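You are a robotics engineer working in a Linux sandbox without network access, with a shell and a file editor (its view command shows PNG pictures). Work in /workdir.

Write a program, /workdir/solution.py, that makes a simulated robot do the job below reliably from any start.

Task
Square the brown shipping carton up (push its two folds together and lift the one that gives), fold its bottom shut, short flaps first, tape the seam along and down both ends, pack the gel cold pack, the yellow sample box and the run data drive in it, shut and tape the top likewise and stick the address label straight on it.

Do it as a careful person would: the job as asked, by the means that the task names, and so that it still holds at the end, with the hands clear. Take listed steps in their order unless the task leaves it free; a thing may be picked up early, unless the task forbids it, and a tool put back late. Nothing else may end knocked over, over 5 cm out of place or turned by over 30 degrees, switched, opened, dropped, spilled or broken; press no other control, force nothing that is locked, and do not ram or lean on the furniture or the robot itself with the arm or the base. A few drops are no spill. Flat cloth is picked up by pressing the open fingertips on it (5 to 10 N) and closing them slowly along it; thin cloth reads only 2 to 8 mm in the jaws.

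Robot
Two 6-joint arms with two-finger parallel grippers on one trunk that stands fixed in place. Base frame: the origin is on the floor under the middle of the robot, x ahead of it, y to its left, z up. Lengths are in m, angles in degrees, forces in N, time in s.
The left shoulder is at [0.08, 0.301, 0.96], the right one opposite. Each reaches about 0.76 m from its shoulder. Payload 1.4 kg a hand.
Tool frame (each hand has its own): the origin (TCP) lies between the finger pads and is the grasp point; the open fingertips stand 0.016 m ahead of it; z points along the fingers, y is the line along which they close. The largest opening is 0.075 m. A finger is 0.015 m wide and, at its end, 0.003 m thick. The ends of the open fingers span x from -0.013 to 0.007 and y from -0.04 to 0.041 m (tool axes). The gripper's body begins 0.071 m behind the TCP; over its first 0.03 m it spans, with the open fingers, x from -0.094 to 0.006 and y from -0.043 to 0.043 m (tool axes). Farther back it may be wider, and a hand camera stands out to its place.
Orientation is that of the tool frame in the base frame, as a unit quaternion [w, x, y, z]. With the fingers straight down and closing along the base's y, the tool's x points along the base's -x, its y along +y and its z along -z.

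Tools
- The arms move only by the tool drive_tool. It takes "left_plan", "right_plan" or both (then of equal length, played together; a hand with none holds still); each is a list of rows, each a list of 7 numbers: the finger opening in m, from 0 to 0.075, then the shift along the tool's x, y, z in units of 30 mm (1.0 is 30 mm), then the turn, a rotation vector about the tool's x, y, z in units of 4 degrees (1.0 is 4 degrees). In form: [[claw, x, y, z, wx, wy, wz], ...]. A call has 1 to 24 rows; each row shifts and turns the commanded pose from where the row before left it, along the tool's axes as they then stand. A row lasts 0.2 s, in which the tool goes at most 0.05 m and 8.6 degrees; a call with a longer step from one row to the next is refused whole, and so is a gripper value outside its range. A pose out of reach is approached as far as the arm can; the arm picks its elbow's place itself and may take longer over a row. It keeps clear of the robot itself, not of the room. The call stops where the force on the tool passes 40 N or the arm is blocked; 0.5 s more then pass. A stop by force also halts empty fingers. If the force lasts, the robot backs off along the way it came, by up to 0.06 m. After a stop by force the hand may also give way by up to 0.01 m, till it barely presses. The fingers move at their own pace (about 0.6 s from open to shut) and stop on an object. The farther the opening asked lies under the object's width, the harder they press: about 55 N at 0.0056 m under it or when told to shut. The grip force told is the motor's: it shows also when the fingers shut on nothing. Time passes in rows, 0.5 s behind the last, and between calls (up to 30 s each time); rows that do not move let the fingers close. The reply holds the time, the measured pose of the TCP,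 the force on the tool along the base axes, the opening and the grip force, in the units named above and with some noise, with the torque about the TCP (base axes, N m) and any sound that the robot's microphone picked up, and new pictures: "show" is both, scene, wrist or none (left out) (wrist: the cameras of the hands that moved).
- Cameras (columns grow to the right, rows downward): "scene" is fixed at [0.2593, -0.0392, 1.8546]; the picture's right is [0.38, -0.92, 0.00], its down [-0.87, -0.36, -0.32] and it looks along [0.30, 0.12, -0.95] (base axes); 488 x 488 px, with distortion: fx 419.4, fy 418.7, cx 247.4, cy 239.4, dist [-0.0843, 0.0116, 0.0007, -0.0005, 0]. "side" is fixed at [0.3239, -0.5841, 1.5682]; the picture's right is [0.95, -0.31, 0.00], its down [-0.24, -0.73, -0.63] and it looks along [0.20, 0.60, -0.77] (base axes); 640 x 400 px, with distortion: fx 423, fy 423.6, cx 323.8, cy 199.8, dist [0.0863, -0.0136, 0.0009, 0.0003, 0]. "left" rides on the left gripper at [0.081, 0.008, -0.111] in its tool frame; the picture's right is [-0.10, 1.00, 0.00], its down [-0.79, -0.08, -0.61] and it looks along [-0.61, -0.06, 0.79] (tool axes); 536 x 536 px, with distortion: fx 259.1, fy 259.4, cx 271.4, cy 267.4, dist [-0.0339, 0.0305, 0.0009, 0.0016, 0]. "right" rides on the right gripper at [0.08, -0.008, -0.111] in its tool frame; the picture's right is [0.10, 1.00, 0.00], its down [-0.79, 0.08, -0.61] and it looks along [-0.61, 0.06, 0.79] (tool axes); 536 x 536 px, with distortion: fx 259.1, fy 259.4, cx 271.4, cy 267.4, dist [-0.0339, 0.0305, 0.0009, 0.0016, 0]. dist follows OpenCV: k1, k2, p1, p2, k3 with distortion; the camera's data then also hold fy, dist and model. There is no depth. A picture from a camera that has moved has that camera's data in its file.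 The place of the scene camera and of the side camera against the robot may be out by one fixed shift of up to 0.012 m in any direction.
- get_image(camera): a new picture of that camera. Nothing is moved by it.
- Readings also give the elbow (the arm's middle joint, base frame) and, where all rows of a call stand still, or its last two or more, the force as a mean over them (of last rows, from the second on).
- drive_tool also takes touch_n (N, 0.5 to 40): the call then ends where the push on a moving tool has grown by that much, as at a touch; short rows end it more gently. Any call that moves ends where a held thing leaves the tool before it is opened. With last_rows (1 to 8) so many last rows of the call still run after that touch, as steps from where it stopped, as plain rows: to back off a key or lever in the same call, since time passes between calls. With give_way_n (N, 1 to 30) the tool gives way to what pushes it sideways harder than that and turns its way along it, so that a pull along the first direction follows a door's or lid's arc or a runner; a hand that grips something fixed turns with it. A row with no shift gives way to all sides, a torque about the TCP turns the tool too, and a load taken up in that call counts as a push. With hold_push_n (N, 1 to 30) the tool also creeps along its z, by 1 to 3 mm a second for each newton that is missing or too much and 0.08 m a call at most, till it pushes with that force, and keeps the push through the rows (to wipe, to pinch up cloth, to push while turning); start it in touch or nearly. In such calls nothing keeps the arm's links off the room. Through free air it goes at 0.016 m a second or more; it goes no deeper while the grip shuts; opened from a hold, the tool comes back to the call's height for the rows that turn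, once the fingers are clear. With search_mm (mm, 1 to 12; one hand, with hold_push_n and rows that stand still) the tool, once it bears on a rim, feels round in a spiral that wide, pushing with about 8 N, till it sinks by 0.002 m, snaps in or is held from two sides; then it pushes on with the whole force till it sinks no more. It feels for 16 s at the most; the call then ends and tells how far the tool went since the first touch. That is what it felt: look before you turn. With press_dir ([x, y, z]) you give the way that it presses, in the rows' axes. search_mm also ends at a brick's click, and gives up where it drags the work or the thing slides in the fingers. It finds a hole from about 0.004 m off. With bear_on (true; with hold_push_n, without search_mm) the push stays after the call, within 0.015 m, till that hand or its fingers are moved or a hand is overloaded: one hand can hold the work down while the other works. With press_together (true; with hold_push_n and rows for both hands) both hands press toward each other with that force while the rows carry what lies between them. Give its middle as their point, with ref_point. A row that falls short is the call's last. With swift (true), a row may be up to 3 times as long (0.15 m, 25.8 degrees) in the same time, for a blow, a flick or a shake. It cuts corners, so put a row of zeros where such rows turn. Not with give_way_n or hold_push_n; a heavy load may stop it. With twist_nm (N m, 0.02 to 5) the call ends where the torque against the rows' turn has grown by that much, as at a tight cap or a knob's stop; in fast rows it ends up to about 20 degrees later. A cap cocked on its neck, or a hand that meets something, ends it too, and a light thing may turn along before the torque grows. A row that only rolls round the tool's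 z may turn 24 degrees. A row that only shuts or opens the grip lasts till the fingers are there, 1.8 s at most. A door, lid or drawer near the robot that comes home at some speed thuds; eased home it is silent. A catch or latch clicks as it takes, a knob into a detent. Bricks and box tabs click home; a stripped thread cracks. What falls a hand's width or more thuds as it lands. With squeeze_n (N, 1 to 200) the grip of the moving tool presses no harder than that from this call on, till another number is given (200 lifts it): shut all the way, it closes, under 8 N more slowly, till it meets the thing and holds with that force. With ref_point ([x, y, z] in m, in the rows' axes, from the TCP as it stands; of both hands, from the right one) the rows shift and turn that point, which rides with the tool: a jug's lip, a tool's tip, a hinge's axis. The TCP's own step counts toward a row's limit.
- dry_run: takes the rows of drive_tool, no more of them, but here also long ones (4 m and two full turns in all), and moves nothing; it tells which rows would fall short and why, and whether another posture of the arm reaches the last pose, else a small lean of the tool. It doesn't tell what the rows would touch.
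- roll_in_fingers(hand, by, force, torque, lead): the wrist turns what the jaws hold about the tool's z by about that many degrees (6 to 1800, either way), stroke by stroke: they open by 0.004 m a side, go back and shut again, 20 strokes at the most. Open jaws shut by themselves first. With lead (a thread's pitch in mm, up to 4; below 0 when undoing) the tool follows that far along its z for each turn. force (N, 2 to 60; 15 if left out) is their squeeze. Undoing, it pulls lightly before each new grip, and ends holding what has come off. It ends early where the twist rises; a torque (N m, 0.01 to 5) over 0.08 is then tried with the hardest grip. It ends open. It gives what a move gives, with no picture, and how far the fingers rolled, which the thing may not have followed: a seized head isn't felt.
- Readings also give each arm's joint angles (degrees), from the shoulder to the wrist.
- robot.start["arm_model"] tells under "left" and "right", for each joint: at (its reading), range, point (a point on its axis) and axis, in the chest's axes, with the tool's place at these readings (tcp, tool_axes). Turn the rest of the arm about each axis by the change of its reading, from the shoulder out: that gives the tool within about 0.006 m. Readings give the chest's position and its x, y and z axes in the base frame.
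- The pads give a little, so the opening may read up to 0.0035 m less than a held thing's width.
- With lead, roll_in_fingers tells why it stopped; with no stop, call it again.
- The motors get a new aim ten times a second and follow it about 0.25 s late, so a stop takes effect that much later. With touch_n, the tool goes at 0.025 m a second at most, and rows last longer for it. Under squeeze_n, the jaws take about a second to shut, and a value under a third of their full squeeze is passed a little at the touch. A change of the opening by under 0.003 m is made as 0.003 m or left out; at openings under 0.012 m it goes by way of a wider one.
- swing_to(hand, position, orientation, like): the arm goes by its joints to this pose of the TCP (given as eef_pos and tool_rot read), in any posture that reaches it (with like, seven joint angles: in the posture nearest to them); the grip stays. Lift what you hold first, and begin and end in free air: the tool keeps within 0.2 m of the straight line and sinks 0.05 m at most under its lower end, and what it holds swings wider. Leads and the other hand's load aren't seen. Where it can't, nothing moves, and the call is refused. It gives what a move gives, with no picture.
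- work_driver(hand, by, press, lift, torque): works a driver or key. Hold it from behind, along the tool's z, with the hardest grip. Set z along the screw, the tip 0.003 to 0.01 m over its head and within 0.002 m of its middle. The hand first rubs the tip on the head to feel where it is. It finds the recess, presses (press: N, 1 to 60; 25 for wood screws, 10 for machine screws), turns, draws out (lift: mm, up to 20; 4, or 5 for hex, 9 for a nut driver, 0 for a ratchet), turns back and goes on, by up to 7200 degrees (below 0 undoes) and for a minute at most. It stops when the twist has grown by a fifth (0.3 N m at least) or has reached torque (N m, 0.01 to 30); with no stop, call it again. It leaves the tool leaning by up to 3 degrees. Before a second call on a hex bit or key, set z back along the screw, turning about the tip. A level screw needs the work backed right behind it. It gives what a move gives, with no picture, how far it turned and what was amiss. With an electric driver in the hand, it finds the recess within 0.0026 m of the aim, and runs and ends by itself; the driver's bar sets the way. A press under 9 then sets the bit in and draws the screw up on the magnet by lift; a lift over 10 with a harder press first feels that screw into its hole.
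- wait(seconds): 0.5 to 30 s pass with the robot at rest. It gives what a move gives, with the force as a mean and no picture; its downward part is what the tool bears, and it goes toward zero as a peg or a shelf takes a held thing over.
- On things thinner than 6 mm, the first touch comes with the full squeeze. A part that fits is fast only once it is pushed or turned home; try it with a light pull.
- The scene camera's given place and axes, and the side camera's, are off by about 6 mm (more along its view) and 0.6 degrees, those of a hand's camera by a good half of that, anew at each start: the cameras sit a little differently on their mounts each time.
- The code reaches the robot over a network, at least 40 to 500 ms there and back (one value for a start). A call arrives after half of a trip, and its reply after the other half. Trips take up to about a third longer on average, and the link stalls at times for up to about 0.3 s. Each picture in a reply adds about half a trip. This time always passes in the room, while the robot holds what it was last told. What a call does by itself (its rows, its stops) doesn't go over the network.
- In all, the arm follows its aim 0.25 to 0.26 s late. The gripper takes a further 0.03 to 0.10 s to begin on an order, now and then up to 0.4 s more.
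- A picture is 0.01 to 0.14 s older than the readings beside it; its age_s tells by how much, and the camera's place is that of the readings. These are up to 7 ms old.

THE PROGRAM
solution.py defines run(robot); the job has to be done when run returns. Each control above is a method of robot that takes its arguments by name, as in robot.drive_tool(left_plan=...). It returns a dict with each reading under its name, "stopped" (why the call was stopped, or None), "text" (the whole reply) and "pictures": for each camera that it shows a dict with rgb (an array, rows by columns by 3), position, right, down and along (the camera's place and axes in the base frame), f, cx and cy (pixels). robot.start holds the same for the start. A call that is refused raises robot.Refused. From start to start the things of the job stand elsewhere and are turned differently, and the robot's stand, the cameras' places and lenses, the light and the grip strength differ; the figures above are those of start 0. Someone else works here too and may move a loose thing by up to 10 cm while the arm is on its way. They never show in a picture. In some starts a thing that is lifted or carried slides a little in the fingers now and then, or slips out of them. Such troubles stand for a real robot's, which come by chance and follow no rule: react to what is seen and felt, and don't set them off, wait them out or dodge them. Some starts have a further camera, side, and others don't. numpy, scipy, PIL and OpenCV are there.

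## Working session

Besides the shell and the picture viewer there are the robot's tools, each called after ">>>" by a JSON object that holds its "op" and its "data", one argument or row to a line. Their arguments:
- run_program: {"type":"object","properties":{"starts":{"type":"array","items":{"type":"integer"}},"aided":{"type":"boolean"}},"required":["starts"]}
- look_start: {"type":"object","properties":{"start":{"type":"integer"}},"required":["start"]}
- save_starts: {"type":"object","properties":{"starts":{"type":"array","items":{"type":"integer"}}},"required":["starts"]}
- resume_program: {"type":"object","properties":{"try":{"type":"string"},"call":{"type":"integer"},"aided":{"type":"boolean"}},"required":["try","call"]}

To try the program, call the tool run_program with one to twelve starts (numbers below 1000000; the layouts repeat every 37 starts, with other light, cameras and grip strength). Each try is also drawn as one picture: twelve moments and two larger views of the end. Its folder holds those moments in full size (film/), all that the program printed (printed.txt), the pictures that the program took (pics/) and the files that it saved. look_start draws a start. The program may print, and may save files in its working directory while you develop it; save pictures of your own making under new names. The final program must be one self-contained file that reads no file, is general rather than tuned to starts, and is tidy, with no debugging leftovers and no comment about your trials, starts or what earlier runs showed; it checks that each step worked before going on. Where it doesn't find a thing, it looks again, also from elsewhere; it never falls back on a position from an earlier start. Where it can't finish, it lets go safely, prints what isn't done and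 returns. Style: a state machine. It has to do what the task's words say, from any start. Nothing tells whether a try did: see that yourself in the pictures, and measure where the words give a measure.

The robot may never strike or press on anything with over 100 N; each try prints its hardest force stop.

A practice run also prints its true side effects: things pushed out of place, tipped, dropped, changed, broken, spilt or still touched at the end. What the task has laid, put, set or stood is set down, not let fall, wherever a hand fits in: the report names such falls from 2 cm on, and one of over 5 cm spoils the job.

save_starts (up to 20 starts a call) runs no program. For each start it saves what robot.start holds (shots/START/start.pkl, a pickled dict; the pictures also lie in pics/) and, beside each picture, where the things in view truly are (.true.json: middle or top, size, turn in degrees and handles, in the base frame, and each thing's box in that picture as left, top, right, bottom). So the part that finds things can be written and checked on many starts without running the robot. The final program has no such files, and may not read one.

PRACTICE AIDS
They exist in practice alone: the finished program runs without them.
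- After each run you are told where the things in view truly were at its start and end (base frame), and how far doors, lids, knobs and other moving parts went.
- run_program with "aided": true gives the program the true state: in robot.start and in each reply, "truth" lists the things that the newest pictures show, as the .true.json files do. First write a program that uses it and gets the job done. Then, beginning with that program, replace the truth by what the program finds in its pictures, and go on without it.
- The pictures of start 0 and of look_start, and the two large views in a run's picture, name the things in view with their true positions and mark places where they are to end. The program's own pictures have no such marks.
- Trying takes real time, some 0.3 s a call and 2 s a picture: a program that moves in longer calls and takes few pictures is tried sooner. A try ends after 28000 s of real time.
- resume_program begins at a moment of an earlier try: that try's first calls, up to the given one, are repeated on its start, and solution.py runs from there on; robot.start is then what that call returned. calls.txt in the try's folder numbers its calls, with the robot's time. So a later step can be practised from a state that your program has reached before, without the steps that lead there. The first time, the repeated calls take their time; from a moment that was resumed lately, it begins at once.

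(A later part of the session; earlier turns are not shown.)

```bash
cd /workdir && cat src/rig.py src/touch.py src/carton.py
```

```text
class GiveUp(Exception):
    """The job can't be carried on."""


    """A step has to be begun anew."""


def read_pose(reply, side):
    w, x, y, z = reply[side + "_tool_rot"]
    return pose(reply[side + "_eef_pos"], Rotation.from_quat([x, y, z, w]).as_matrix())


def other_side(side):
    return SIDES[side == "left"]


def both(make):
    return {side: make(side) for side in SIDES}


def paces(A, B, step, turn):
    """In how many steps of at most this length and turn one pose is reached from the other."""
    D = inv(A) @ B
    return max(1, math.ceil(max(np.linalg.norm(D[:3, 3]) / step, angle_of(D[:3, :3]) / turn) - 1e-6))


class Arms:
    """Moves both arms through poses in the base frame, allowing for their softness and friction."""

    def __init__(self, robot, room):
        self.robot, self.room, self.reply = robot, room, robot.start
        self.told, self.sent = both(self.joints), both(lambda side: read_pose(self.reply, side))
        self.claw = both(lambda side: 0.075)
        self.tip = both(lambda side: TIP)
        self.weight = both(lambda side: (0.0, TIP))
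        self.lead = both(lambda side: np.zeros(6))
        self.trim = both(lambda side: np.zeros(6))
        self.unsure = set()
        self.heard = []

    def at(self, side):
        return fk(side, self.joints(side))

    def aimed(self, side):
        return fk(side, self.told[side])

    def force(self, side):
        return np.array(self.reply[side + "_wrist_force"], float)

    def width(self, side):
        return self.reply[side + "_grip_width"]

    def joints(self, side):
        return np.delete(self.reply[side + "_joint angles"], 2)

    def balls(self, side):
        return self.room.balls(side, self.joints(side), self.width(side))

    def point(self, side, T=None):
        """Where the working point of a hand is: the fingers' ends or the tip of what it holds."""
        return apply(self.at(side) if T is None else T, self.tip[side])

    def carry(self, side, balls=(), weight=0.0, middle=TIP, tip=TIP):
        """Note what a hand holds, in its tool frame."""
        self.room.load[side] = np.reshape(balls, (-1, 4))
        self.weight[side], self.tip[side] = (weight, middle), tip

    def call(self, name, **arguments):
        reply = getattr(self.robot, name)(**arguments)
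        self.heard += [line for line in reply["text"].split("\n") if "heard" in line]
        if name != "get_image":
            self.reply = reply
        return reply

    def past_friction(self, side, q):
        """A command, led on by the dead band of each joint in the way that the joint turns."""
        band = STICTION * (1 + 0.12 * self.weight[side][0])
        self.lead[side] = np.clip(self.lead[side] + 2 * (q - self.told[side]), -band, band)
        self.told[side] = q
        return fk(side, np.clip(q + self.lead[side], Q_LOW + vec(0, 0, 24, 0, 0, 0), Q_HIGH), AS_READ)

    def row(self, side, T):
        step, self.sent[side] = inv(self.sent[side]) @ T, T
        return [float(v) for v in (self.claw[side], *(step[:3, 3] / 0.03), *(np.degrees(rotvec(step[:3, :3])) / 4))]

    def play(self, paths, **options):
        """One row for each set of joint angles. False if the arms were stopped or fell short."""
        rows = {side: [] for side in paths}
        for i in range(max(len(path) for path in paths.values())):
            legs = {side: (self.sent[side], self.past_friction(side, path[min(i, len(path) - 1)]))
                    for side, path in paths.items()}
            count = max(paces(a, b, 0.0495, 8.5) for a, b in legs.values())
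            for side, (a, b) in legs.items():
                rows[side] += [self.row(side, blend(a, b, (k + 1) / count)) for k in range(count)]
        for first in range(0, max(map(len, rows.values())), 24):
            reply = self.call("drive_tool", **{side + "_plan": rows[side][first:first + 24] for side in rows}, **options)
            if reply["stopped"] or "out of reach" in reply["text"]:
                for side in paths:
                    self.told[side], self.sent[side] = self.joints(side), read_pose(reply, side)
                self.unsure.update(SIDES)
                return False
        return True

    def braced(self, side, q, force=(0, 0, 0)):
        """What to tell the soft joints so that they stand at q with their load, the working point pushing with a force."""
        (weight, middle), T = self.weight[side], fk(side, q)
        loads = [(np.asarray(force, float), self.point(side, T)), (weight * UP, apply(T, middle))]
        wrench = sum(np.r_[f, np.cross(p - T[:3, 3], f)] for f, p in loads)
        return q + self.trim[side] + np.degrees(jacobian(side, q).T @ wrench / STIFFNESS)

    def command(self, side, T, force=(0, 0, 0)):
        return fk(side, self.braced(side, ik(side, T)[0], force))

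    def move(self, targets, step=0.02, turn=6.0, **options):
        """Straight through a pose or a list of poses for each hand, keeping pace; a pose may come with a force."""
        stages = {side: [self.command(side, *(t if isinstance(t, tuple) else (t,))) for t in (T if isinstance(T, list) else [T])]
                  for side, T in targets.items()}
        paths = {side: [self.aimed(side)] for side in stages}
        for i in range(max(len(poses) for poses in stages.values())):
            legs = {side: (paths[side][-1], poses[min(i, len(poses) - 1)]) for side, poses in stages.items()}
            count = max(paces(a, b, step, turn) for a, b in legs.values())
            for side, (a, b) in legs.items():
                paths[side] += [blend(a, b, (k + 1) / count) for k in range(count)]
        return self.play({side: ik_rows(side, np.array(path[1:]))[0] for side, path in paths.items()}, **options)

    def left_over(self, targets):
        return {side: self.point(side, T) - self.point(side) for side, T in targets.items()}

    def settle(self, targets, within=0.003, tries=2):
        """In free air, bring the hands to these poses as the readings have them."""
        self.move(targets)
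        for _ in range(tries):
            astray = {side: targets[side] for side, v in self.left_over(targets).items() if np.linalg.norm(v) > within}
            if not astray:
                break
            for side, T in astray.items():
                self.trim[side] += 0.8 * np.clip(ik(side, T)[0] - self.joints(side), -3, 3)
            self.move(astray)

    def spring(self, side):
        """The force with which the working point bears on things, judged by the arm's lag, and its give per newton."""
        now = self.at(side)
        free = self.point(side, self.command(side, now))
        give = np.column_stack([self.point(side, self.command(side, now, f)) - free for f in np.eye(3)])
        lag = self.point(side, self.aimed(side)) - free
        return np.linalg.solve(give + 0.0002 * np.eye(3), lag), give

    def push(self, targets, ways, least, most, step=0.012):
        """Toward a pose for each hand, its push along a way kept between two forces. Gives the way left to go."""
        stages = {}
        for side, T in targets.items():
            (force, give), way = self.spring(side), unit(ways[side])
            push, soft = np.clip(force @ way, least, most), way @ give @ way
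            ahead = self.left_over(targets)[side] @ way
            stages[side] = moved(T, way * (np.clip(ahead, (least - push) * soft, (most - push) * soft) - ahead)), push * way
        self.move(stages, step)
        return {side: v @ unit(ways[side]) for side, v in self.left_over(targets).items()}

    def follow(self, targets, most):
        """To a pose for each hand, keeping up the force that it meets, to a limit. Gives the longest way left."""
        forces = {side: self.spring(side)[0] for side in targets}
        self.move({side: (targets[side], f * min(1, most / (np.linalg.norm(f) + 1e-9))) for side, f in forces.items()}, 0.012)
        return max(np.linalg.norm(v) for v in self.left_over(targets).values())

    def relax(self, *sides):
        self.move({side: self.at(side) for side in sides}, 0.012)

    def hold(self, seconds):
        self.call("wait", seconds=max(0.5, seconds))

    def grip(self, side, opening, **options):
        self.claw[side] = opening
        return self.play({side: [self.told[side]]}, **options)

    def anchor(self, side):
        """After a stop the commanded pose is known only roughly: set it afresh, in free air."""
        q = np.clip(ik(side, self.sent[side], AS_READ)[0], Q_LOW + 1, Q_HIGH - 1)
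        T = fk(side, q, AS_READ)
        x, y, z, w = Rotation.from_matrix(T[:3, :3]).as_quat()
        try:
            self.call("swing_to", hand=side, position=T[:3, 3].tolist(), orientation=[w, x, y, z],
                      like=np.insert(q, 2, 0).tolist())
        except self.robot.Refused:
            return
        self.sent[side] = T
        self.unsure.discard(side)

    def route(self, side, goal, speed):
        start = np.clip(self.joints(side), Q_LOW, Q_HIGH)
        opening = max(self.claw[side], self.width(side))
        nodes = self.room.route(side, start, ik(side, goal)[0], opening, self.balls(other_side(side)))
        if nodes is None:
            return None
        Q = np.vstack([np.linspace(a, b, int(np.abs(b - a).max() / 0.5) + 2) for a, b in zip(nodes, nodes[1:])])
        T = arm_points(side, Q)[4]
        turns = np.degrees(np.linalg.norm(rotvec(T[1:, :3, :3] @ T[:-1, :3, :3].transpose(0, 2, 1)), axis=1))
        effort = np.maximum.reduce([np.linalg.norm(np.diff(T[:, :3, 3], axis=0), axis=1) / 0.042, turns / 7.2,
                                    np.abs(np.diff(Q, axis=0)).max(1) / 10])
        gone = np.r_[0, np.cumsum(effort / speed + 1e-9)]
        marks = np.linspace(0, gone[-1], math.ceil(gone[-1]) + 1)[1:]
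        return np.column_stack([np.interp(marks, gone, Q[:, j]) for j in range(6)])

    def go(self, targets, speed=1.0):
        """Through free air to a pose for each hand, round whatever is in the way."""
        targets, stops = dict(targets), 0
        while targets:
            routes = {side: self.route(side, T, speed) for side, T in targets.items()}
            routes = {side: Q for side, Q in routes.items() if Q is not None}
            if not routes:
                raise GiveUp("there is no free way for the %s arm" % " or ".join(targets))
            if len(routes) == 2:
                count = max(len(Q) for Q in routes.values())
                left, right = (routes[side][np.minimum(np.arange(count), len(routes[side]) - 1)] for side in SIDES)
                moving = self.room.balls("right", right, self.claw["right"])
                if self.room.clearance("left", left, self.claw["left"], moving, skip=("",)).min() < 0.02 or stops:
                    del routes[SIDES[stops - 1]]
            for side in routes:
                self.trim[side] = np.zeros(6)
            if not self.play({side: [self.braced(side, q) for q in Q] for side, Q in routes.items()}):
                stops, speed = stops + 1, speed * 0.6
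                if stops == 3:
                    raise Again("an arm was stopped on its way")
                continue
            for side in routes:
                del targets[side]
                if side in self.unsure:
                    self.anchor(side)


TIP_CORNERS = np.array([(x, y, 0.016) for x in (-0.009, 0.006) for y in (-0.003, 0.003)])
ATTITUDES = np.array([aim(yaw, pitch) @ rz(roll) for pitch in range(0, 101, 10)
                      for yaw in np.arange(-180, 180, 12 / max(sin(pitch), 1 / 30)) for roll in range(0, 360, 20)])


def poses(points, R):
    T = np.tile(np.eye(4), (len(R), 1, 1))
    T[:, :3, :3], T[:, :3, 3] = R, points
    return T


def touching(R, point, normal):
    """Tool poses, one for each orientation, that have the foremost corner of the shut fingers on a surface."""
    corners = TIP_CORNERS @ R.transpose(0, 2, 1)
    depth = -corners @ normal
    weight = np.exp((depth - depth.max(1, keepdims=True)) / 0.001)
    return poses(point - (corners * weight[..., None]).sum(1) / weight.sum(1, keepdims=True), R)


class Touch:
    """A place for the fingertips on a surface, with the carton's blocks then and how the hand has turned by then."""

    def __init__(self, point, normal, blocks=None, turn=np.eye(3)):
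        self.point, self.normal, self.blocks, self.turn = point, unit(normal), blocks, turn

    def off(self, gap):
        return Touch(self.point + gap * self.normal, self.normal, self.blocks, self.turn)

    def poses(self, R):
        return touching(self.turn @ R, self.point, self.normal)

    def pose(self, R):
        return self.poses(R[None])[0]

    def pressed(self, R, push, lift=0.0):
        return self.pose(R), lift * UP - push * self.normal


def rate(room, side, stacks, opening, blocks=None, others=None, touch=("carton",), skip=()):
    """For each candidate, how well the arm takes all of its poses: 1 with ample reach and room, below 0 not at all."""
    kept = room.blocks
    solved = [ik_rows(side, T) for T in stacks]
    value = np.min([margin for _, margin in solved], 0) / 15
    for i, (Q, _) in enumerate(solved):
        alive = value > min(0.0, value.max() - 0.3)
        if blocks and blocks[i]:
            room.swap("carton", blocks[i])
        gap = room.clearance(side, Q[alive], opening, others[i] if others else None, skip, touch)
        value[alive] = np.minimum(value[alive], gap / 0.02)
        value[~alive] -= 1
    room.blocks = kept
    return np.minimum(value, 1)


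def attitude(room, side, touches, now, others=None, pads=False):
    """The orientation in which the shut fingers best follow these touches, and its rating.

    The bare ends of the fingers glide on card. With pads, the hand leans so that the corner of a pad bears instead.
    """
    facing = np.array([-t.normal @ t.turn @ ATTITUDES for t in touches])
    usable = (facing[..., 2] > -0.1).all(0)
    if pads:
        lean = np.degrees(np.arctan2(np.abs(facing[..., 1]), facing[..., 2]))
        usable = ((lean > 42) & (lean < 54) & (np.abs(facing[..., 0]) > 0.2)).all(0)
    R, square = ATTITUDES[usable], facing[:, usable, 2].min(0)
    value = rate(room, side, [t.poses(R) for t in touches], 0.0, [t.blocks for t in touches], others, ("carton", "table"))
    near = np.einsum("nij,ij->n", R, now) / 3
    best = np.argmax(value + 0.6 * np.minimum(square, 0.7) + 0.15 * near)
    return R[best], value[best]


def attitudes(arms, touches, pads=()):
    """An orientation for each hand, with the two arms clear of each other, and their rating."""
    best = None
    for order in (SIDES, SIDES[::-1]):
        found, worst, others = {}, math.inf, None
        for side in order:
            found[side], value = attitude(arms.room, side, touches[side], arms.at(side)[:3, :3], others, side in pads)
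            worst = min(worst, value)
            others = [arms.room.posed(side, t.pose(found[side])) for t in touches[side]]
        if best is None or worst > best[1]:
            best = found, worst
        if worst > 0.7:
            break
    return best


def best_spot(spots, limits, costs, rating, patience=45):
    """The spot whose rating less its cost is highest, and that rating. Ratings take time; each is capped by its limit."""
    bounds, rated = np.minimum(limits, 0.8), {}
    for _ in range(patience):
        i = np.argmax(bounds - costs)
        if i in rated:
            break
        value = rating(spots[i])
        rated[i] = min(value, limits[i])
        bounds = np.minimum(bounds, max(value, -1) + np.linalg.norm((spots - spots[i]) / (0.04, 0.03, 10), axis=1))
    i = max(rated, key=lambda i: min(rated[i], 0.8) - costs[i])
    return spots[i], rated[i]


def grid(*ranges):
    return np.stack(np.meshgrid(*ranges), -1).reshape(-1, len(ranges)).astype(float)


FLAP, TOP, END = 0.085, 0.0525, 0.124
SHORT, LONG = {"left": 1, "right": 3}, {"left": 0, "right": 2}


def hinge(k):
    """Frame of an upper flap's crease (x outward, z up): k counts the walls round, the even ones being long."""
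    return pose((0, 0, 0), rz(90 * k)) @ pose((0.122, 0, 0.047) if k % 2 else (0.087, 0, 0.0505))


def on_wall(k, height, along=0.0):
    """A point on the outside of a wall of the standing carton, and the wall's normal."""
    H = hinge(k)
    return apply(H, (0.002, along, height - H[2, 3])), H[:3, 0]


def on_flap(k, angle, radius):
    F = hinge(k) @ pose((0, 0, 0), ry(-angle))
    return apply(F, (0.002, 0, radius)), F[:3, 0]


class Carton(namedtuple("Carton", "spot angles")):
    """The carton in one of its shapes: where it is (x, y, heading) and the angles of its creases."""

    HEIGHT = 0.0

    @property
    def frame(self):
        return moved(on_table(self.spot), self.HEIGHT * UP)

    def blocks(self, frame=None):
        frame = self.frame if frame is None else frame
        return [(frame @ T, size) for T, size in self.sheets()]

    def polygons(self, inset=0.0):
        corners = np.array([(1, -1, -1), (1, 1, -1), (1, 1, 1), (1, -1, 1)])
        return np.array([apply(T, corners * (np.array(size) / 2 - inset)) for T, size in self.blocks()])

    def touch(self, point, normal, turn=np.eye(3)):
        return Touch(apply(self.frame, point), self.frame[:3, :3] @ normal, self.blocks(), turn)


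class Tube(Carton):
    """Lying on its front wall, under whose middle the frame is; its one angle is 0 when flat and 90 when square."""

    def sheets(self):
        lean = 0.172 * vec(0, -cos(self.angles[0]), sin(self.angles[0]))
        ring = vec(0, 0, 0.002) + np.outer((-1, 1, 1, -1), (0, 0.121, 0)) + np.outer((0, 0, 1, 1), lean)
        return [(pose((a + b) / 2, axes(b - a, np.cross(b - a, (1, 0, 0)))), (0.004, 0.27, np.linalg.norm(b - a)))
                for a, b in zip(ring, np.roll(ring, -1, 0))]


class Upright(Carton):
    """Standing on its shut bottom. The frame is amid the walls, y along the seam; the angles are the upper flaps'."""

    HEIGHT, LEGS = 0.0525, 0.0

    def sheets(self):
        sheets = []
        for k, angle in enumerate(self.angles):
            width, height = 0.176 if k % 2 else 0.246, 0.101 + self.LEGS
            sheets.append((hinge(k) @ pose((0, 0, -height / 2)), (0.004, width, height)))
            sheets.append((hinge(k) @ pose(ry(-angle) @ UP * FLAP / 2, ry(-angle)), (0.004, width - 0.01, FLAP)))
        return sheets


class Inverted(Upright):
    """Standing bottom up on its open top flaps."""

    HEIGHT, LEGS = 0.1355, FLAP


def card_marks(carton):
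    return [("card", around(carton._replace(spot=np.zeros(3)).polygons(0.008), 3) - TABLE * UP)]


def find_carton(views, guess, span=None):
    """A guess at the carton fitted to the pictures, and the share of its outline that they bear out."""
    def shaped(x):
        return guess._replace(spot=x[:3], angles=x[3:])

    def scene(x):
        polygons = shaped(x).polygons()
        return [(view, view.T, "card", polygons) for view in views]

    start = guess.spot if span is None else search(views, card_marks(guess), guess.spot, span, (0.025, 12))[0]
    x, _, share = fit_edges(scene, np.r_[start, guess.angles], [0.02, 0.02, 8] + [8] * len(guess.angles), (28, 16, 9, 5, 4))
    return shaped(x), share
```

```bash
cd /workdir && cat src/bench.py src/shaper.py src/job.py
```

```text
class Bench:
    """The arms, the cameras and what is known of the things on the table."""

    def __init__(self, robot):
        FAULTS.update(both(lambda side: np.zeros(12)))
        self.room = Room()
        self.arms = Arms(robot, self.room)
        self.eyes = Eyes(self.arms)
        self.places, self.carton, self.brink, self.doubted = {}, None, None, False
        self.room.put("table", pose((0.7, 0, TABLE - 0.05)), (1.1, 2, 0.1))
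        self.room.put("unseen low", pose((0.7, 0, TABLE)), (1, 2, 0.2))
        self.room.put("unseen far", pose((1.1, 0, TABLE)), (1, 2, 0.56))

    def note(self, name, F):
        self.places[name] = F
        self.room.swap(name, [(F @ pose(middle), size) for middle, size in BULK[name]])

    def note_carton(self, carton):
        self.carton = carton
        self.room.swap("carton", carton.blocks())

    def floor_room(self, spots, footprint, overhang, skip=()):
        """For each spot, how far the points of a footprint keep from other things and from hanging too far over."""
        points = footprint @ spins(2, spots[:, 2]).transpose(0, 2, 1) + frames(spots)[:, None, :3, 3]
        inside = apply(inv(self.brink), points)[..., 0] + overhang
        return np.minimum(self.room.distance(points, ("table", "carton") + skip), inside).min(1)

    def stand_aside(self, *sides):
        self.arms.go({side: pose((0.2, 0.52 * SIGN[side], 1.02), aim(60 * SIGN[side], 10)) for side in sides})

    def look_at(self, point, sides, distance, swerve=0.0, dip=60.0):
        targets, balls = {}, both(self.arms.balls)
        for side in sides:
            other = balls[other_side(side)] if targets or len(sides) == 1 else None
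            targets[side] = self.eyes.lookout(side, point, distance, -swerve * SIGN[side], dip, other)
            balls[side] = self.room.posed(side, targets[side], 0.075)
        self.arms.go(targets)
        return self.eyes.look(*sides)

    def calibrate(self):
        """Find the flat carton and measure the arms and cameras against it."""
        for swerve in (10, 30, -10):
            views = self.look_at(vec(0.45, 0.05, TABLE), SIDES, 0.45, swerve)
            self.stand_aside(*SIDES)
            before = self.eyes.overview()
            sightings = (find(some, THINGS["flat carton"], vec(0.45, 0.1, 0), vec(0.25, 0.3, 70))
                         for some in (before, views[:1], views[1:]))
            carton = next((F for F in sightings if F is not None), None)
            if carton is None:
                continue
            for side in SIDES:
                views += self.eyes.tour(side, apply(carton, (0, -0.085, 0.01)), 6)
                self.stand_aside(side)
            after = self.eyes.overview()
            again = find(after, THINGS["flat carton"], spot(carton), vec(0.12, 0.12, 30))
            log('carton', spot(carton), again is not None and spot(again)) #D
            if (again is None or np.abs(again - carton)[:2, 3].max() < 0.006) and self.eyes.calibrate(views + after, carton):
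                self.note_carton(find_carton(views + after, Tube(spot(carton), (2,)))[0])
                return views + after
        raise GiveUp("the flat carton wasn't seen well enough")

    def survey(self):
        views = self.calibrate()
        self.brink, fixed = find_brink(views), views[-len(self.eyes.fixed):]
        log('brink', spot(self.brink), *find_brink.last) #D
        areas = [(["leaflet"], SIDES, vec(0.7, 0.1, 0), vec(0.2, 0.3, 35)),
                 (list(SIZES), ["left"], vec(0.45, 0.5, 0), vec(0.3, 0.3, 90)),
                 (["tape gun", "address label"], ["right"], vec(0.42, -0.36, 0), vec(0.27, 0.3, 50))]
        for names, sides, centre, span in areas:
            for swerve, dip in ((10, 70), (35, 60), (-25, 60)):
                near = self.look_at(vec(*centre[:2], TABLE), sides, 0.48, swerve, dip)
                for name in names:
                    F = find(fixed + near, THINGS[name], centre, span)
                    self.told(name, F) #D
                    if F is not None:
                        self.note(name, F)
                names = [name for name in names if name not in self.places]
                if not names:
                    break
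            else:
                raise GiveUp("the %s wasn't found" % names[0])
        self.note("tool board", self.places["address label"])
        self.note("goods board", self.places["yellow sample box"])
        self.room.drop("unseen")

    def sight(self, name, side):
        """Look at a thing from near by, with the hand that is to take it; farther round if it isn't there."""
        centre = spot(self.places[name])
        for swerve, dip, distance, span in ((0, 75, 0.3, (0.02, 0.02, 15)), (0, 75, 0.45, (0.13, 0.13, 180)),
                                            (35, 60, 0.48, (0.2, 0.2, 180)), (-35, 60, 0.48, (0.2, 0.2, 180))):
            views = self.look_at(self.places[name][:3, 3], [side], distance, swerve, dip) + self.eyes.overview()
            F = find(views, THINGS[name], centre, vec(*span))
            self.told(name, F) #D
            if F is not None:
                self.note(name, F)
                return F
        raise GiveUp("the %s wasn't found again" % name)

    def see_carton(self, *guesses):
        """Look at the carton with all cameras and note which of the guesses it is, and where."""
        guesses, views = guesses or [self.carton], []
        for swerve, dip in ((25, 45), (0, 60), (45, 35)):
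            views += self.look_at(guesses[0].polygons().mean((0, 1)), SIDES, 0.47, swerve, dip) + self.eyes.overview()
            for span in (None, vec(0.13, 0.13, 50)):
                carton, share = max((find_carton(views, guess, span) for guess in guesses), key=lambda found: found[1])
                self.told_carton(carton, share) #D
                if share > (0.65 if span is None else 0.5):
                    self.note_carton(carton)
                    return carton
        raise GiveUp("the carton wasn't recognised")

    def approach(self, targets, name="carton"):
        """Go to poses close to a thing, and make sure that it is still there. A doubt is raised only once in a row."""
        self.arms.go(targets)
        marks, F = (card_marks(self.carton), on_table(self.carton.spot)) if name == "carton" else (THINGS[name].marks, self.places[name])
        views = self.eyes.overview(*targets)
        here, best = (search(views, marks, spot(F), span, (0.02, 15))[1] for span in (np.zeros(3), vec(0.11, 0.11, 30)))
        log('glance', name, 'p%d' % DEV['pic'], here, best) #D
        self.doubted = best > 1.1 * here and not self.doubted
        if self.doubted:
            raise Again("the %s has been moved" % name)


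def stations(headings):
    return grid(np.arange(0.33, 0.57, 0.01), np.arange(-0.14, 0.27, 0.01), headings)


def needs(value, what):
    log('rating', what, value) #D
    if value < -0.3:
        raise GiveUp("the arms can't reach to " + what)


class Mover:
    """Moves the carton between two fingertips."""

    def __init__(self, bench):
        self.bench, self.arms = bench, bench.arms

    def plan(self, grips, goal, lift=0.0, land=0.0, carton=None):
        """Rating of a move to a spot by way of a lift, and each hand's pose with its push at a share of the way."""
        carton = carton or self.bench.carton

        def touch(side, share, height):
            (point, normal), way = grips[side], share * (goal - carton.spot)
            F = moved(carton._replace(spot=carton.spot + way).frame, height * UP)
            blocks = [(F @ pose(point - END * normal), (0.3, 2 * END, 0.3))] if land else carton.blocks(F)
            return Touch(apply(F, point), F[:3, :3] @ normal, blocks, rz(way[2]))

        R, value = attitudes(self.arms, both(lambda side: [touch(side, 0, 0).off(0.025), touch(side, 0, 0), touch(side, 0.5, lift),
                                                           touch(side, 1, land), touch(side, 1, land).off(0.025)]), SIDES)
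        return value, lambda side, share, height, push=0.0, gap=0.0: touch(side, share, height).off(gap).pressed(R[side], push, 0.6 * (height > 0))

    def convey(self, grips, goal, push, lift=0.0, land=0.0):
        """With a height to land at, the carton is given time to swing round the fingertips."""
        arms, (value, hand) = self.arms, self.plan(grips, goal, lift, land)
        needs(value, "move the carton")
        arms.claw = both(lambda side: 0.0)
        self.bench.approach(both(lambda side: hand(side, 0, 0, gap=0.03)[0]))
        arms.settle(both(lambda side: hand(side, 0, 0, gap=0.014)[0]))
        arms.move(both(lambda side: [hand(side, 0, 0), hand(side, 0, 0, push)]), 0.008)
        arms.move(both(lambda side: [hand(side, share, lift, push) for share in np.linspace(0, 1, 6)]), 0.009, 3)
        self.bench.peek('conveyed') #D
        ends = both(lambda side: hand(side, 1, land, push))
        if land:
            arms.hold(2.5)
        if lift:
            arms.move(both(lambda side: hand(side, 1, land - 0.004, push)), 0.008)
        else:
            for _ in range(3):
                arms.move({side: (T, f + np.cross(unit(f), np.cross(arms.spring(side)[0], unit(f)))) for side, (T, f) in ends.items()}, 0.008)
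        self.bench.peek('landed') #D
        arms.move(both(lambda side: [hand(side, 1, land), hand(side, 1, land, gap=0.03)]), 0.008)

    def station(self, rating, headings, limits=None, skip=()):
        """The spot, free and not far off, at which the standing carton is rated best."""
        spots = stations(headings)
        free = self.bench.floor_room(spots, around(plate(0.185, 0.255, 0), 6), 0.035, skip) / 0.015
        spots, free = spots[free > min(0, free.max() - 0.5)], free[free > min(0, free.max() - 0.5)]
        costs = np.linalg.norm((spots - self.bench.carton.spot) / (1.5, 1.5, 400), axis=1)
        goal, value = best_spot(spots, free if limits is None else np.minimum(free, limits(spots)), costs, rating)
        log('station', goal, value) #D
        return goal, value

    def bring(self, rating, headings, limits=None, skip=()):
        """Move the standing carton to a station unless it is nearly as well placed already."""
        goal, best = self.station(rating, headings, limits, skip)
        for _ in range(4):
            carton = self.bench.carton
            if rating(carton.spot) > min(best, 0.8) - 0.3 and apply(inv(self.bench.brink), carton.polygons())[..., 0].min() > -0.05:
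                return
            self.hop(goal)
            self.bench.see_carton()

    def hop(self, goal):
        """Take the standing carton by its short or its long walls as far toward a spot as the arms can follow."""
        carton, lift = self.bench.carton, 0.015 if self.bench.carton.LEGS else 0.0
        hops = [(both(lambda side: on_wall(walls[side], 0.015)), carton.spot + share * (goal - carton.spot), share)
                for walls in (SHORT, LONG) for share in (1, 0.8, 0.6, 0.4, 0.2)]
        grips, goal, _ = max(hops, key=lambda hop: 3 * min(self.plan(*hop[:2], lift)[0], 0.5) + hop[2])
        self.convey(grips, goal, 6.5, lift)
        self.bench.note_carton(carton._replace(spot=goal))

    def swing(self, grips, lift, land, shape, rating):
        """Lift the carton by its short walls so that it swings into another stance, and set it down at a station."""
        goal, _ = self.station(lambda x: min(rating(shape(x, (0,) * 4)), self.plan(grips, x, lift, land)[0]), range(-10, 41, 5))
        self.convey(grips, goal, 6, lift, land)
        self.bench.note_carton(shape(goal, (0,) * 4))


class Squarer:
    """Opens the flat carton into a square tube."""

    SHIFT = 0.16
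    SQUEEZE = ((9, 0), (18, 0.003), (25, 0.006), (25, 0.014), (22, 0.024), (18, 0.04), (13, 0.06), (9, 0.09), (5, 0.12))
    DRAG = {"left": (vec(-0.03, 0.05, 0.009), UP), "right": (vec(-0.03, -0.2, 0.011), UP)}

    def __init__(self, bench, mover):
        self.bench, self.arms, self.mover = bench, bench.arms, mover

    @staticmethod
    def finger(side, y, z, lean):
        return tip_at((0, y, z), rx(-SIGN[side] * lean) @ ry(172))

    def arc(self, side, angle):
        """The right hand turns its wall up while the left one pushes the carton along under it."""
        shift = np.interp(angle, (48, 110), (0, self.SHIFT))
        if side == "left":
            return self.finger(side, 0.125 - shift, 0.001, max(10, angle - 62))
        return self.finger(side, -0.121 - 0.16 * cos(angle) - shift, 0.16 * sin(angle), 0.4 * angle - 5)

    def opened(self, x):
        return Tube(spot(on_table(x) @ pose((0, -self.SHIFT, 0))), (58,))

    def ratings(self, spots):
        """How well the hands get at both folds of the flat carton at each spot."""
        keys = {"left": [self.finger("left", 0.137, 0, 10), self.arc("left", 85), self.arc("left", 122)],
                "right": [self.finger("right", -0.307, 0, -5), self.arc("right", 55), self.arc("right", 122)]}
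        values = [rate(self.bench.room, side, [frames(spots) @ T for T in keys[side]], 0.0, touch=(), skip=("table", "carton"))
                  for side in SIDES]
        free = self.bench.floor_room(spots, around(rectangle(-0.137, 0.137, -0.29, 0.12, 0), 8), 0.05)
        return np.min([*values, free / 0.015], 0)

    def make_room(self):
        spots, here = stations(range(-24, 25, 4)), self.bench.carton.spot
        goal, best = best_spot(spots, self.ratings(spots), np.linalg.norm((spots - here) / (0.8, 0.8, 200), axis=1),
                               lambda x: self.plan_bend(self.opened(x))[0])
        log('flat to', here, goal, best) #D
        for _ in range(3):
            here = self.bench.carton.spot
            if min(self.ratings(here[None])[0], self.plan_bend(self.opened(here))[0]) > min(best, 0.8) - 0.3:
                return
            self.mover.convey(self.DRAG, goal, 10)
            self.bench.note_carton(Tube(goal, (2,)))
            self.bench.see_carton()

    def open(self, vigour):
        """Push the two folds together, lift the right one, and turn its wall past upright."""
        arms, F, flat = self.arms, self.bench.carton.frame, self.bench.carton

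        def hand(side, T, inward=0.0, down=0.0):
            return F @ T, F[:3, :3] @ vec(0, -SIGN[side] * inward, -down)

        def beside(z, down=0.0):
            return {"left": hand("left", self.finger("left", 0.135, z, 10), 0, down),
                    "right": hand("right", self.finger("right", -0.305, z, -5), 0, down)}

        arms.claw = both(lambda side: 0.0)
        self.bench.approach({side: T for side, (T, _) in beside(0.08).items()})
        arms.settle({side: T for side, (T, _) in beside(0.03).items()})
        arms.move(beside(0, 3), 0.006)
        for force, z in self.SQUEEZE:
            y = -0.123 - math.sqrt(0.17 ** 2 - (z + 0.006) ** 2)
            arms.move({"left": hand("left", self.finger("left", 0.123, 0, 10), 0.9 * force * vigour, 6),
                       "right": hand("right", self.finger("right", y, z, 200 * z - 5), force * vigour, -0.5 if z else 2)}, 0.01, 2)
            self.bench.peek((force, z), False) #D
        if np.linalg.norm(arms.point("left") - arms.point("right")) < 0.4:
            for angles in ((55, 70, 85, 100), (110, 122)):
                arms.move({"left": [hand("left", self.arc("left", a), 3, 1) for a in angles],
                           "right": [hand("right", self.arc("right", a), 2) for a in angles]}, 0.01, 4)
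                self.bench.peek(angles) #D
            back = [self.finger("right", -0.13 - 0.15 * cos(a) - self.SHIFT, 0.15 * sin(a), 44) for a in (105, 90, 70, 55)]
            arms.move({"right": [F @ T for T in (*back, self.finger("right", -0.43, 0.19, 30))]}, 0.012)
            arms.move({"left": [F @ self.finger("left", 0, 0.02, 55), F @ self.finger("left", 0.03, 0.12, 30)]})
            self.bench.note_carton(self.opened(flat.spot))
        else:
            arms.move({"right": [F @ self.finger("right", -0.288, 0.05, 5), F @ self.finger("right", -0.295, 0.005, -5)]}, 0.01)
            arms.move({side: [beside(0.01)[side], beside(0.08)[side]] for side in SIDES}, 0.012)
        return self.bench.see_carton(self.opened(flat.spot), flat, flat._replace(angles=(25,)))

    def plan_bend(self, tube):
        """The left hand pins the front wall by its flap; the right one pushes the right wall over."""
        def touch(side, angle):
            bent, normal = tube._replace(angles=(angle,)), vec(0, -sin(angle), -cos(angle))
            if side == "left":
                return bent.touch(vec(-0.117, 0.0, 0.004), UP)
            point = vec(0, -0.121 - 0.14 * cos(angle), 0.002 + 0.14 * sin(angle)) + 0.002 * normal
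            return bent.touch(point, normal, rot(tube.frame[:3, 0], -0.4 * (angle - 90)))

        start = tube.angles[0]
        R, value = attitudes(self.arms, both(lambda side: [touch(side, start).off(0.025), touch(side, start), touch(side, 135)]))
        return value, lambda side, angle, push=0.0, gap=0.0: touch(side, angle).off(gap).pressed(R[side], push)

    def bend(self):
        """Bend the walls' creases well past square, so that they spring back to it."""
        arms, start = self.arms, self.bench.carton.angles[0]
        value, hand = self.plan_bend(self.bench.carton)
        needs(value, "square the carton")
        arms.claw = both(lambda side: 0.0)
        self.bench.approach(both(lambda side: hand(side, start, gap=0.03)[0]))
        arms.settle({"left": hand("left", start, gap=0.015)[0]})
        arms.move({"left": [hand("left", start), hand("left", start, 10)]}, 0.01)
        arms.move({"right": [hand("right", angle, 3) for angle in np.linspace(start, 145, 7)]}, 0.012)
        arms.hold(np.interp(start, (70, 85), (4, 1.5)))
        self.bench.peek('bent') #D
        arms.move({"right": [hand("right", angle, gap=0.015) for angle in (135, 120, 105, 90, 75)]}, 0.015)
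        arms.move({"left": [hand("left", start), hand("left", start, gap=0.03)]}, 0.012)
        self.bench.note_carton(self.bench.carton._replace(angles=(85,)))
        return self.bench.see_carton()


class Folder:
    """Folds two opposite flaps at once, so that the pushes on the carton cancel."""

    SET = 0.585

    def __init__(self, bench):
        self.bench, self.arms = bench, bench.arms

    @staticmethod
    def folded(box, walls, angle):
        return box._replace(angles=[angle if k in walls.values() else a for k, a in enumerate(box.angles)])

    def plan(self, box, walls):
        def touch(side, angle):
            radius = np.interp(angle, (0, 30, 90, 130), (0.066, 0.063, 0.06, 0.05))
            turn = rot((box.frame @ hinge(walls[side]))[:3, 1], -0.4 * min(angle, 120))
            return self.folded(box, walls, angle).touch(*on_flap(walls[side], angle, radius), turn)

        angles = (0, 62, 125) if walls is SHORT else (0, 45, 90)
        R, value = attitudes(self.arms, both(lambda side: [touch(side, 0).off(0.025)] + [touch(side, a) for a in angles]))
        return value, lambda angle, gap=0.0: both(lambda side: touch(side, angle).off(gap).pose(R[side]))

    def fold(self, walls, end):
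        """Bend the flaps to an angle or till they resist. Gives the angle that both have reached."""
        arms, box = self.arms, self.bench.carton
        value, hands = self.plan(box, walls)
        needs(value, "fold the flaps")
        start = min(box.angles[k] for k in walls.values())
        arms.claw = both(lambda side: 0.0)
        self.bench.approach(hands(start, 0.03))
        arms.settle(hands(start, 0.012))
        for angle in np.linspace(start, end, 2 + int((end - start) / 12))[1:]:
            if not any(arms.follow(hands(angle), 16) < within for within in (0.011, 0.011, 0.014, 0.02)):
                break
            self.bench.peek(round(angle), False) #D
        self.bench.peek('folded') #D
        tips = [apply(inv(box.frame @ hinge(k)), arms.point(side)) for side, k in walls.items()]
        reached = np.mean([heading((z, -x)) for x, _, z in tips]) + 5
        way = [hands(a, 0.005) for a in np.linspace(reached, self.SET * reached, 4)] + [hands(self.SET * reached, 0.035)]
        arms.move(both(lambda side: [stage[side] for stage in way]))
        self.bench.note_carton(self.folded(box, walls, self.SET * reached))
        log('reached', reached) #D
        return reached


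class Job:
    """The state machine: each state does one step, checks it, and names the next state."""

    def __init__(self, robot):
        self.bench = bench = Bench(robot)
        self.arms, self.mover, self.folder, self.gun = bench.arms, Mover(bench), Folder(bench), Gun(bench)
        self.squarer, self.taper = Squarer(bench, self.mover), Taper(bench, self.gun)
        self.visits = Counter()

    def survey(self):
        self.bench.survey()
        return "square"

    def square(self):
        angle = self.bench.carton.angles[0]
        if angle < 30:
            self.squarer.make_room()
            self.squarer.open(min(1.3, 0.9 + 0.1 * self.visits["square"]))
        elif angle < 84:
            self.squarer.bend()
        else:
            return "stand_up"
        return "square"

    def stand_up(self):
        lean = 0.086 * vec(0, -cos(self.bench.carton.angles[0]), sin(self.bench.carton.angles[0]))
        grips = both(lambda side: (vec(-0.03, SIGN[side] * END, 0.002) + lean, vec(0, SIGN[side], 0)))
        self.mover.swing(grips, 0.12, Inverted.HEIGHT + 0.03 - 0.088, Inverted, lambda box: self.folder.plan(box, SHORT)[0])
        standing = self.bench.carton
        return "short_flaps" if isinstance(self.bench.see_carton(standing, Tube(standing.spot, (90,))), Inverted) else "square"

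    def short_flaps(self):
        box = self.bench.carton
        self.mover.bring(lambda x: self.folder.plan(box._replace(spot=x), SHORT)[0], range(-10, 41, 5))
        reached = self.folder.fold(SHORT, 148 if box.LEGS else 122)
        self.bench.see_carton()
        return "long_flaps" if reached > 112 else "short_flaps"

    def long_flaps(self):
        box = self.bench.carton
        self.mover.bring(lambda x: min(self.taper.plan(box._replace(spot=x))[0], self.folder.plan(box._replace(spot=x), LONG)[0]),
                         range(42, 82, 3), self.taper.limits)
        reached = self.folder.fold(LONG, 90)
        self.bench.see_carton()
        return "turn_gun" if reached > 70 else "short_flaps"

    def turn_gun(self):
        if self.gun.park is None:
            self.gun.find_park()
        if self.gun.ratings(self.bench.places["tape gun"][None], REVERSED).max() < 0:
            self.gun.take(NATURAL)
            self.gun.lay(self.gun.park)
        return "take_gun"

    def take_gun(self):
        self.gun.take(REVERSED)
        return "tape"

    def tape(self):
        self.taper.tape()
        return "park_gun"

    def park_gun(self):
        self.gun.lay(self.gun.park)
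        return "turn_over" if self.bench.see_carton().LEGS else "done"

    def turn_over(self):
        box, grips = self.bench.carton, both(lambda side: on_wall(SHORT[side], -0.033, -SIGN[side] * 0.007))
        land = Upright.HEIGHT - Inverted.HEIGHT + 2 * 0.033
        self.mover.bring(lambda x: self.mover.plan(grips, x, 0.08, land, box._replace(spot=x))[0], range(10, 46, 5))
        self.mover.swing(grips, 0.08, land, Upright, lambda box: self.folder.plan(box, SHORT)[0])
        self.bench.see_carton()
        return "done"

    def step(self, state):
        self.visits[state] += 1
        if self.visits[state] > 8:
            raise GiveUp("the step %s didn't succeed" % state)
        try:
            return getattr(self, state)()
        except Again as reason:
            log('!! again', str(reason)) #D
            if self.bench.carton is not None and self.gun.grasp is None:
                self.bench.see_carton()
            return state
```

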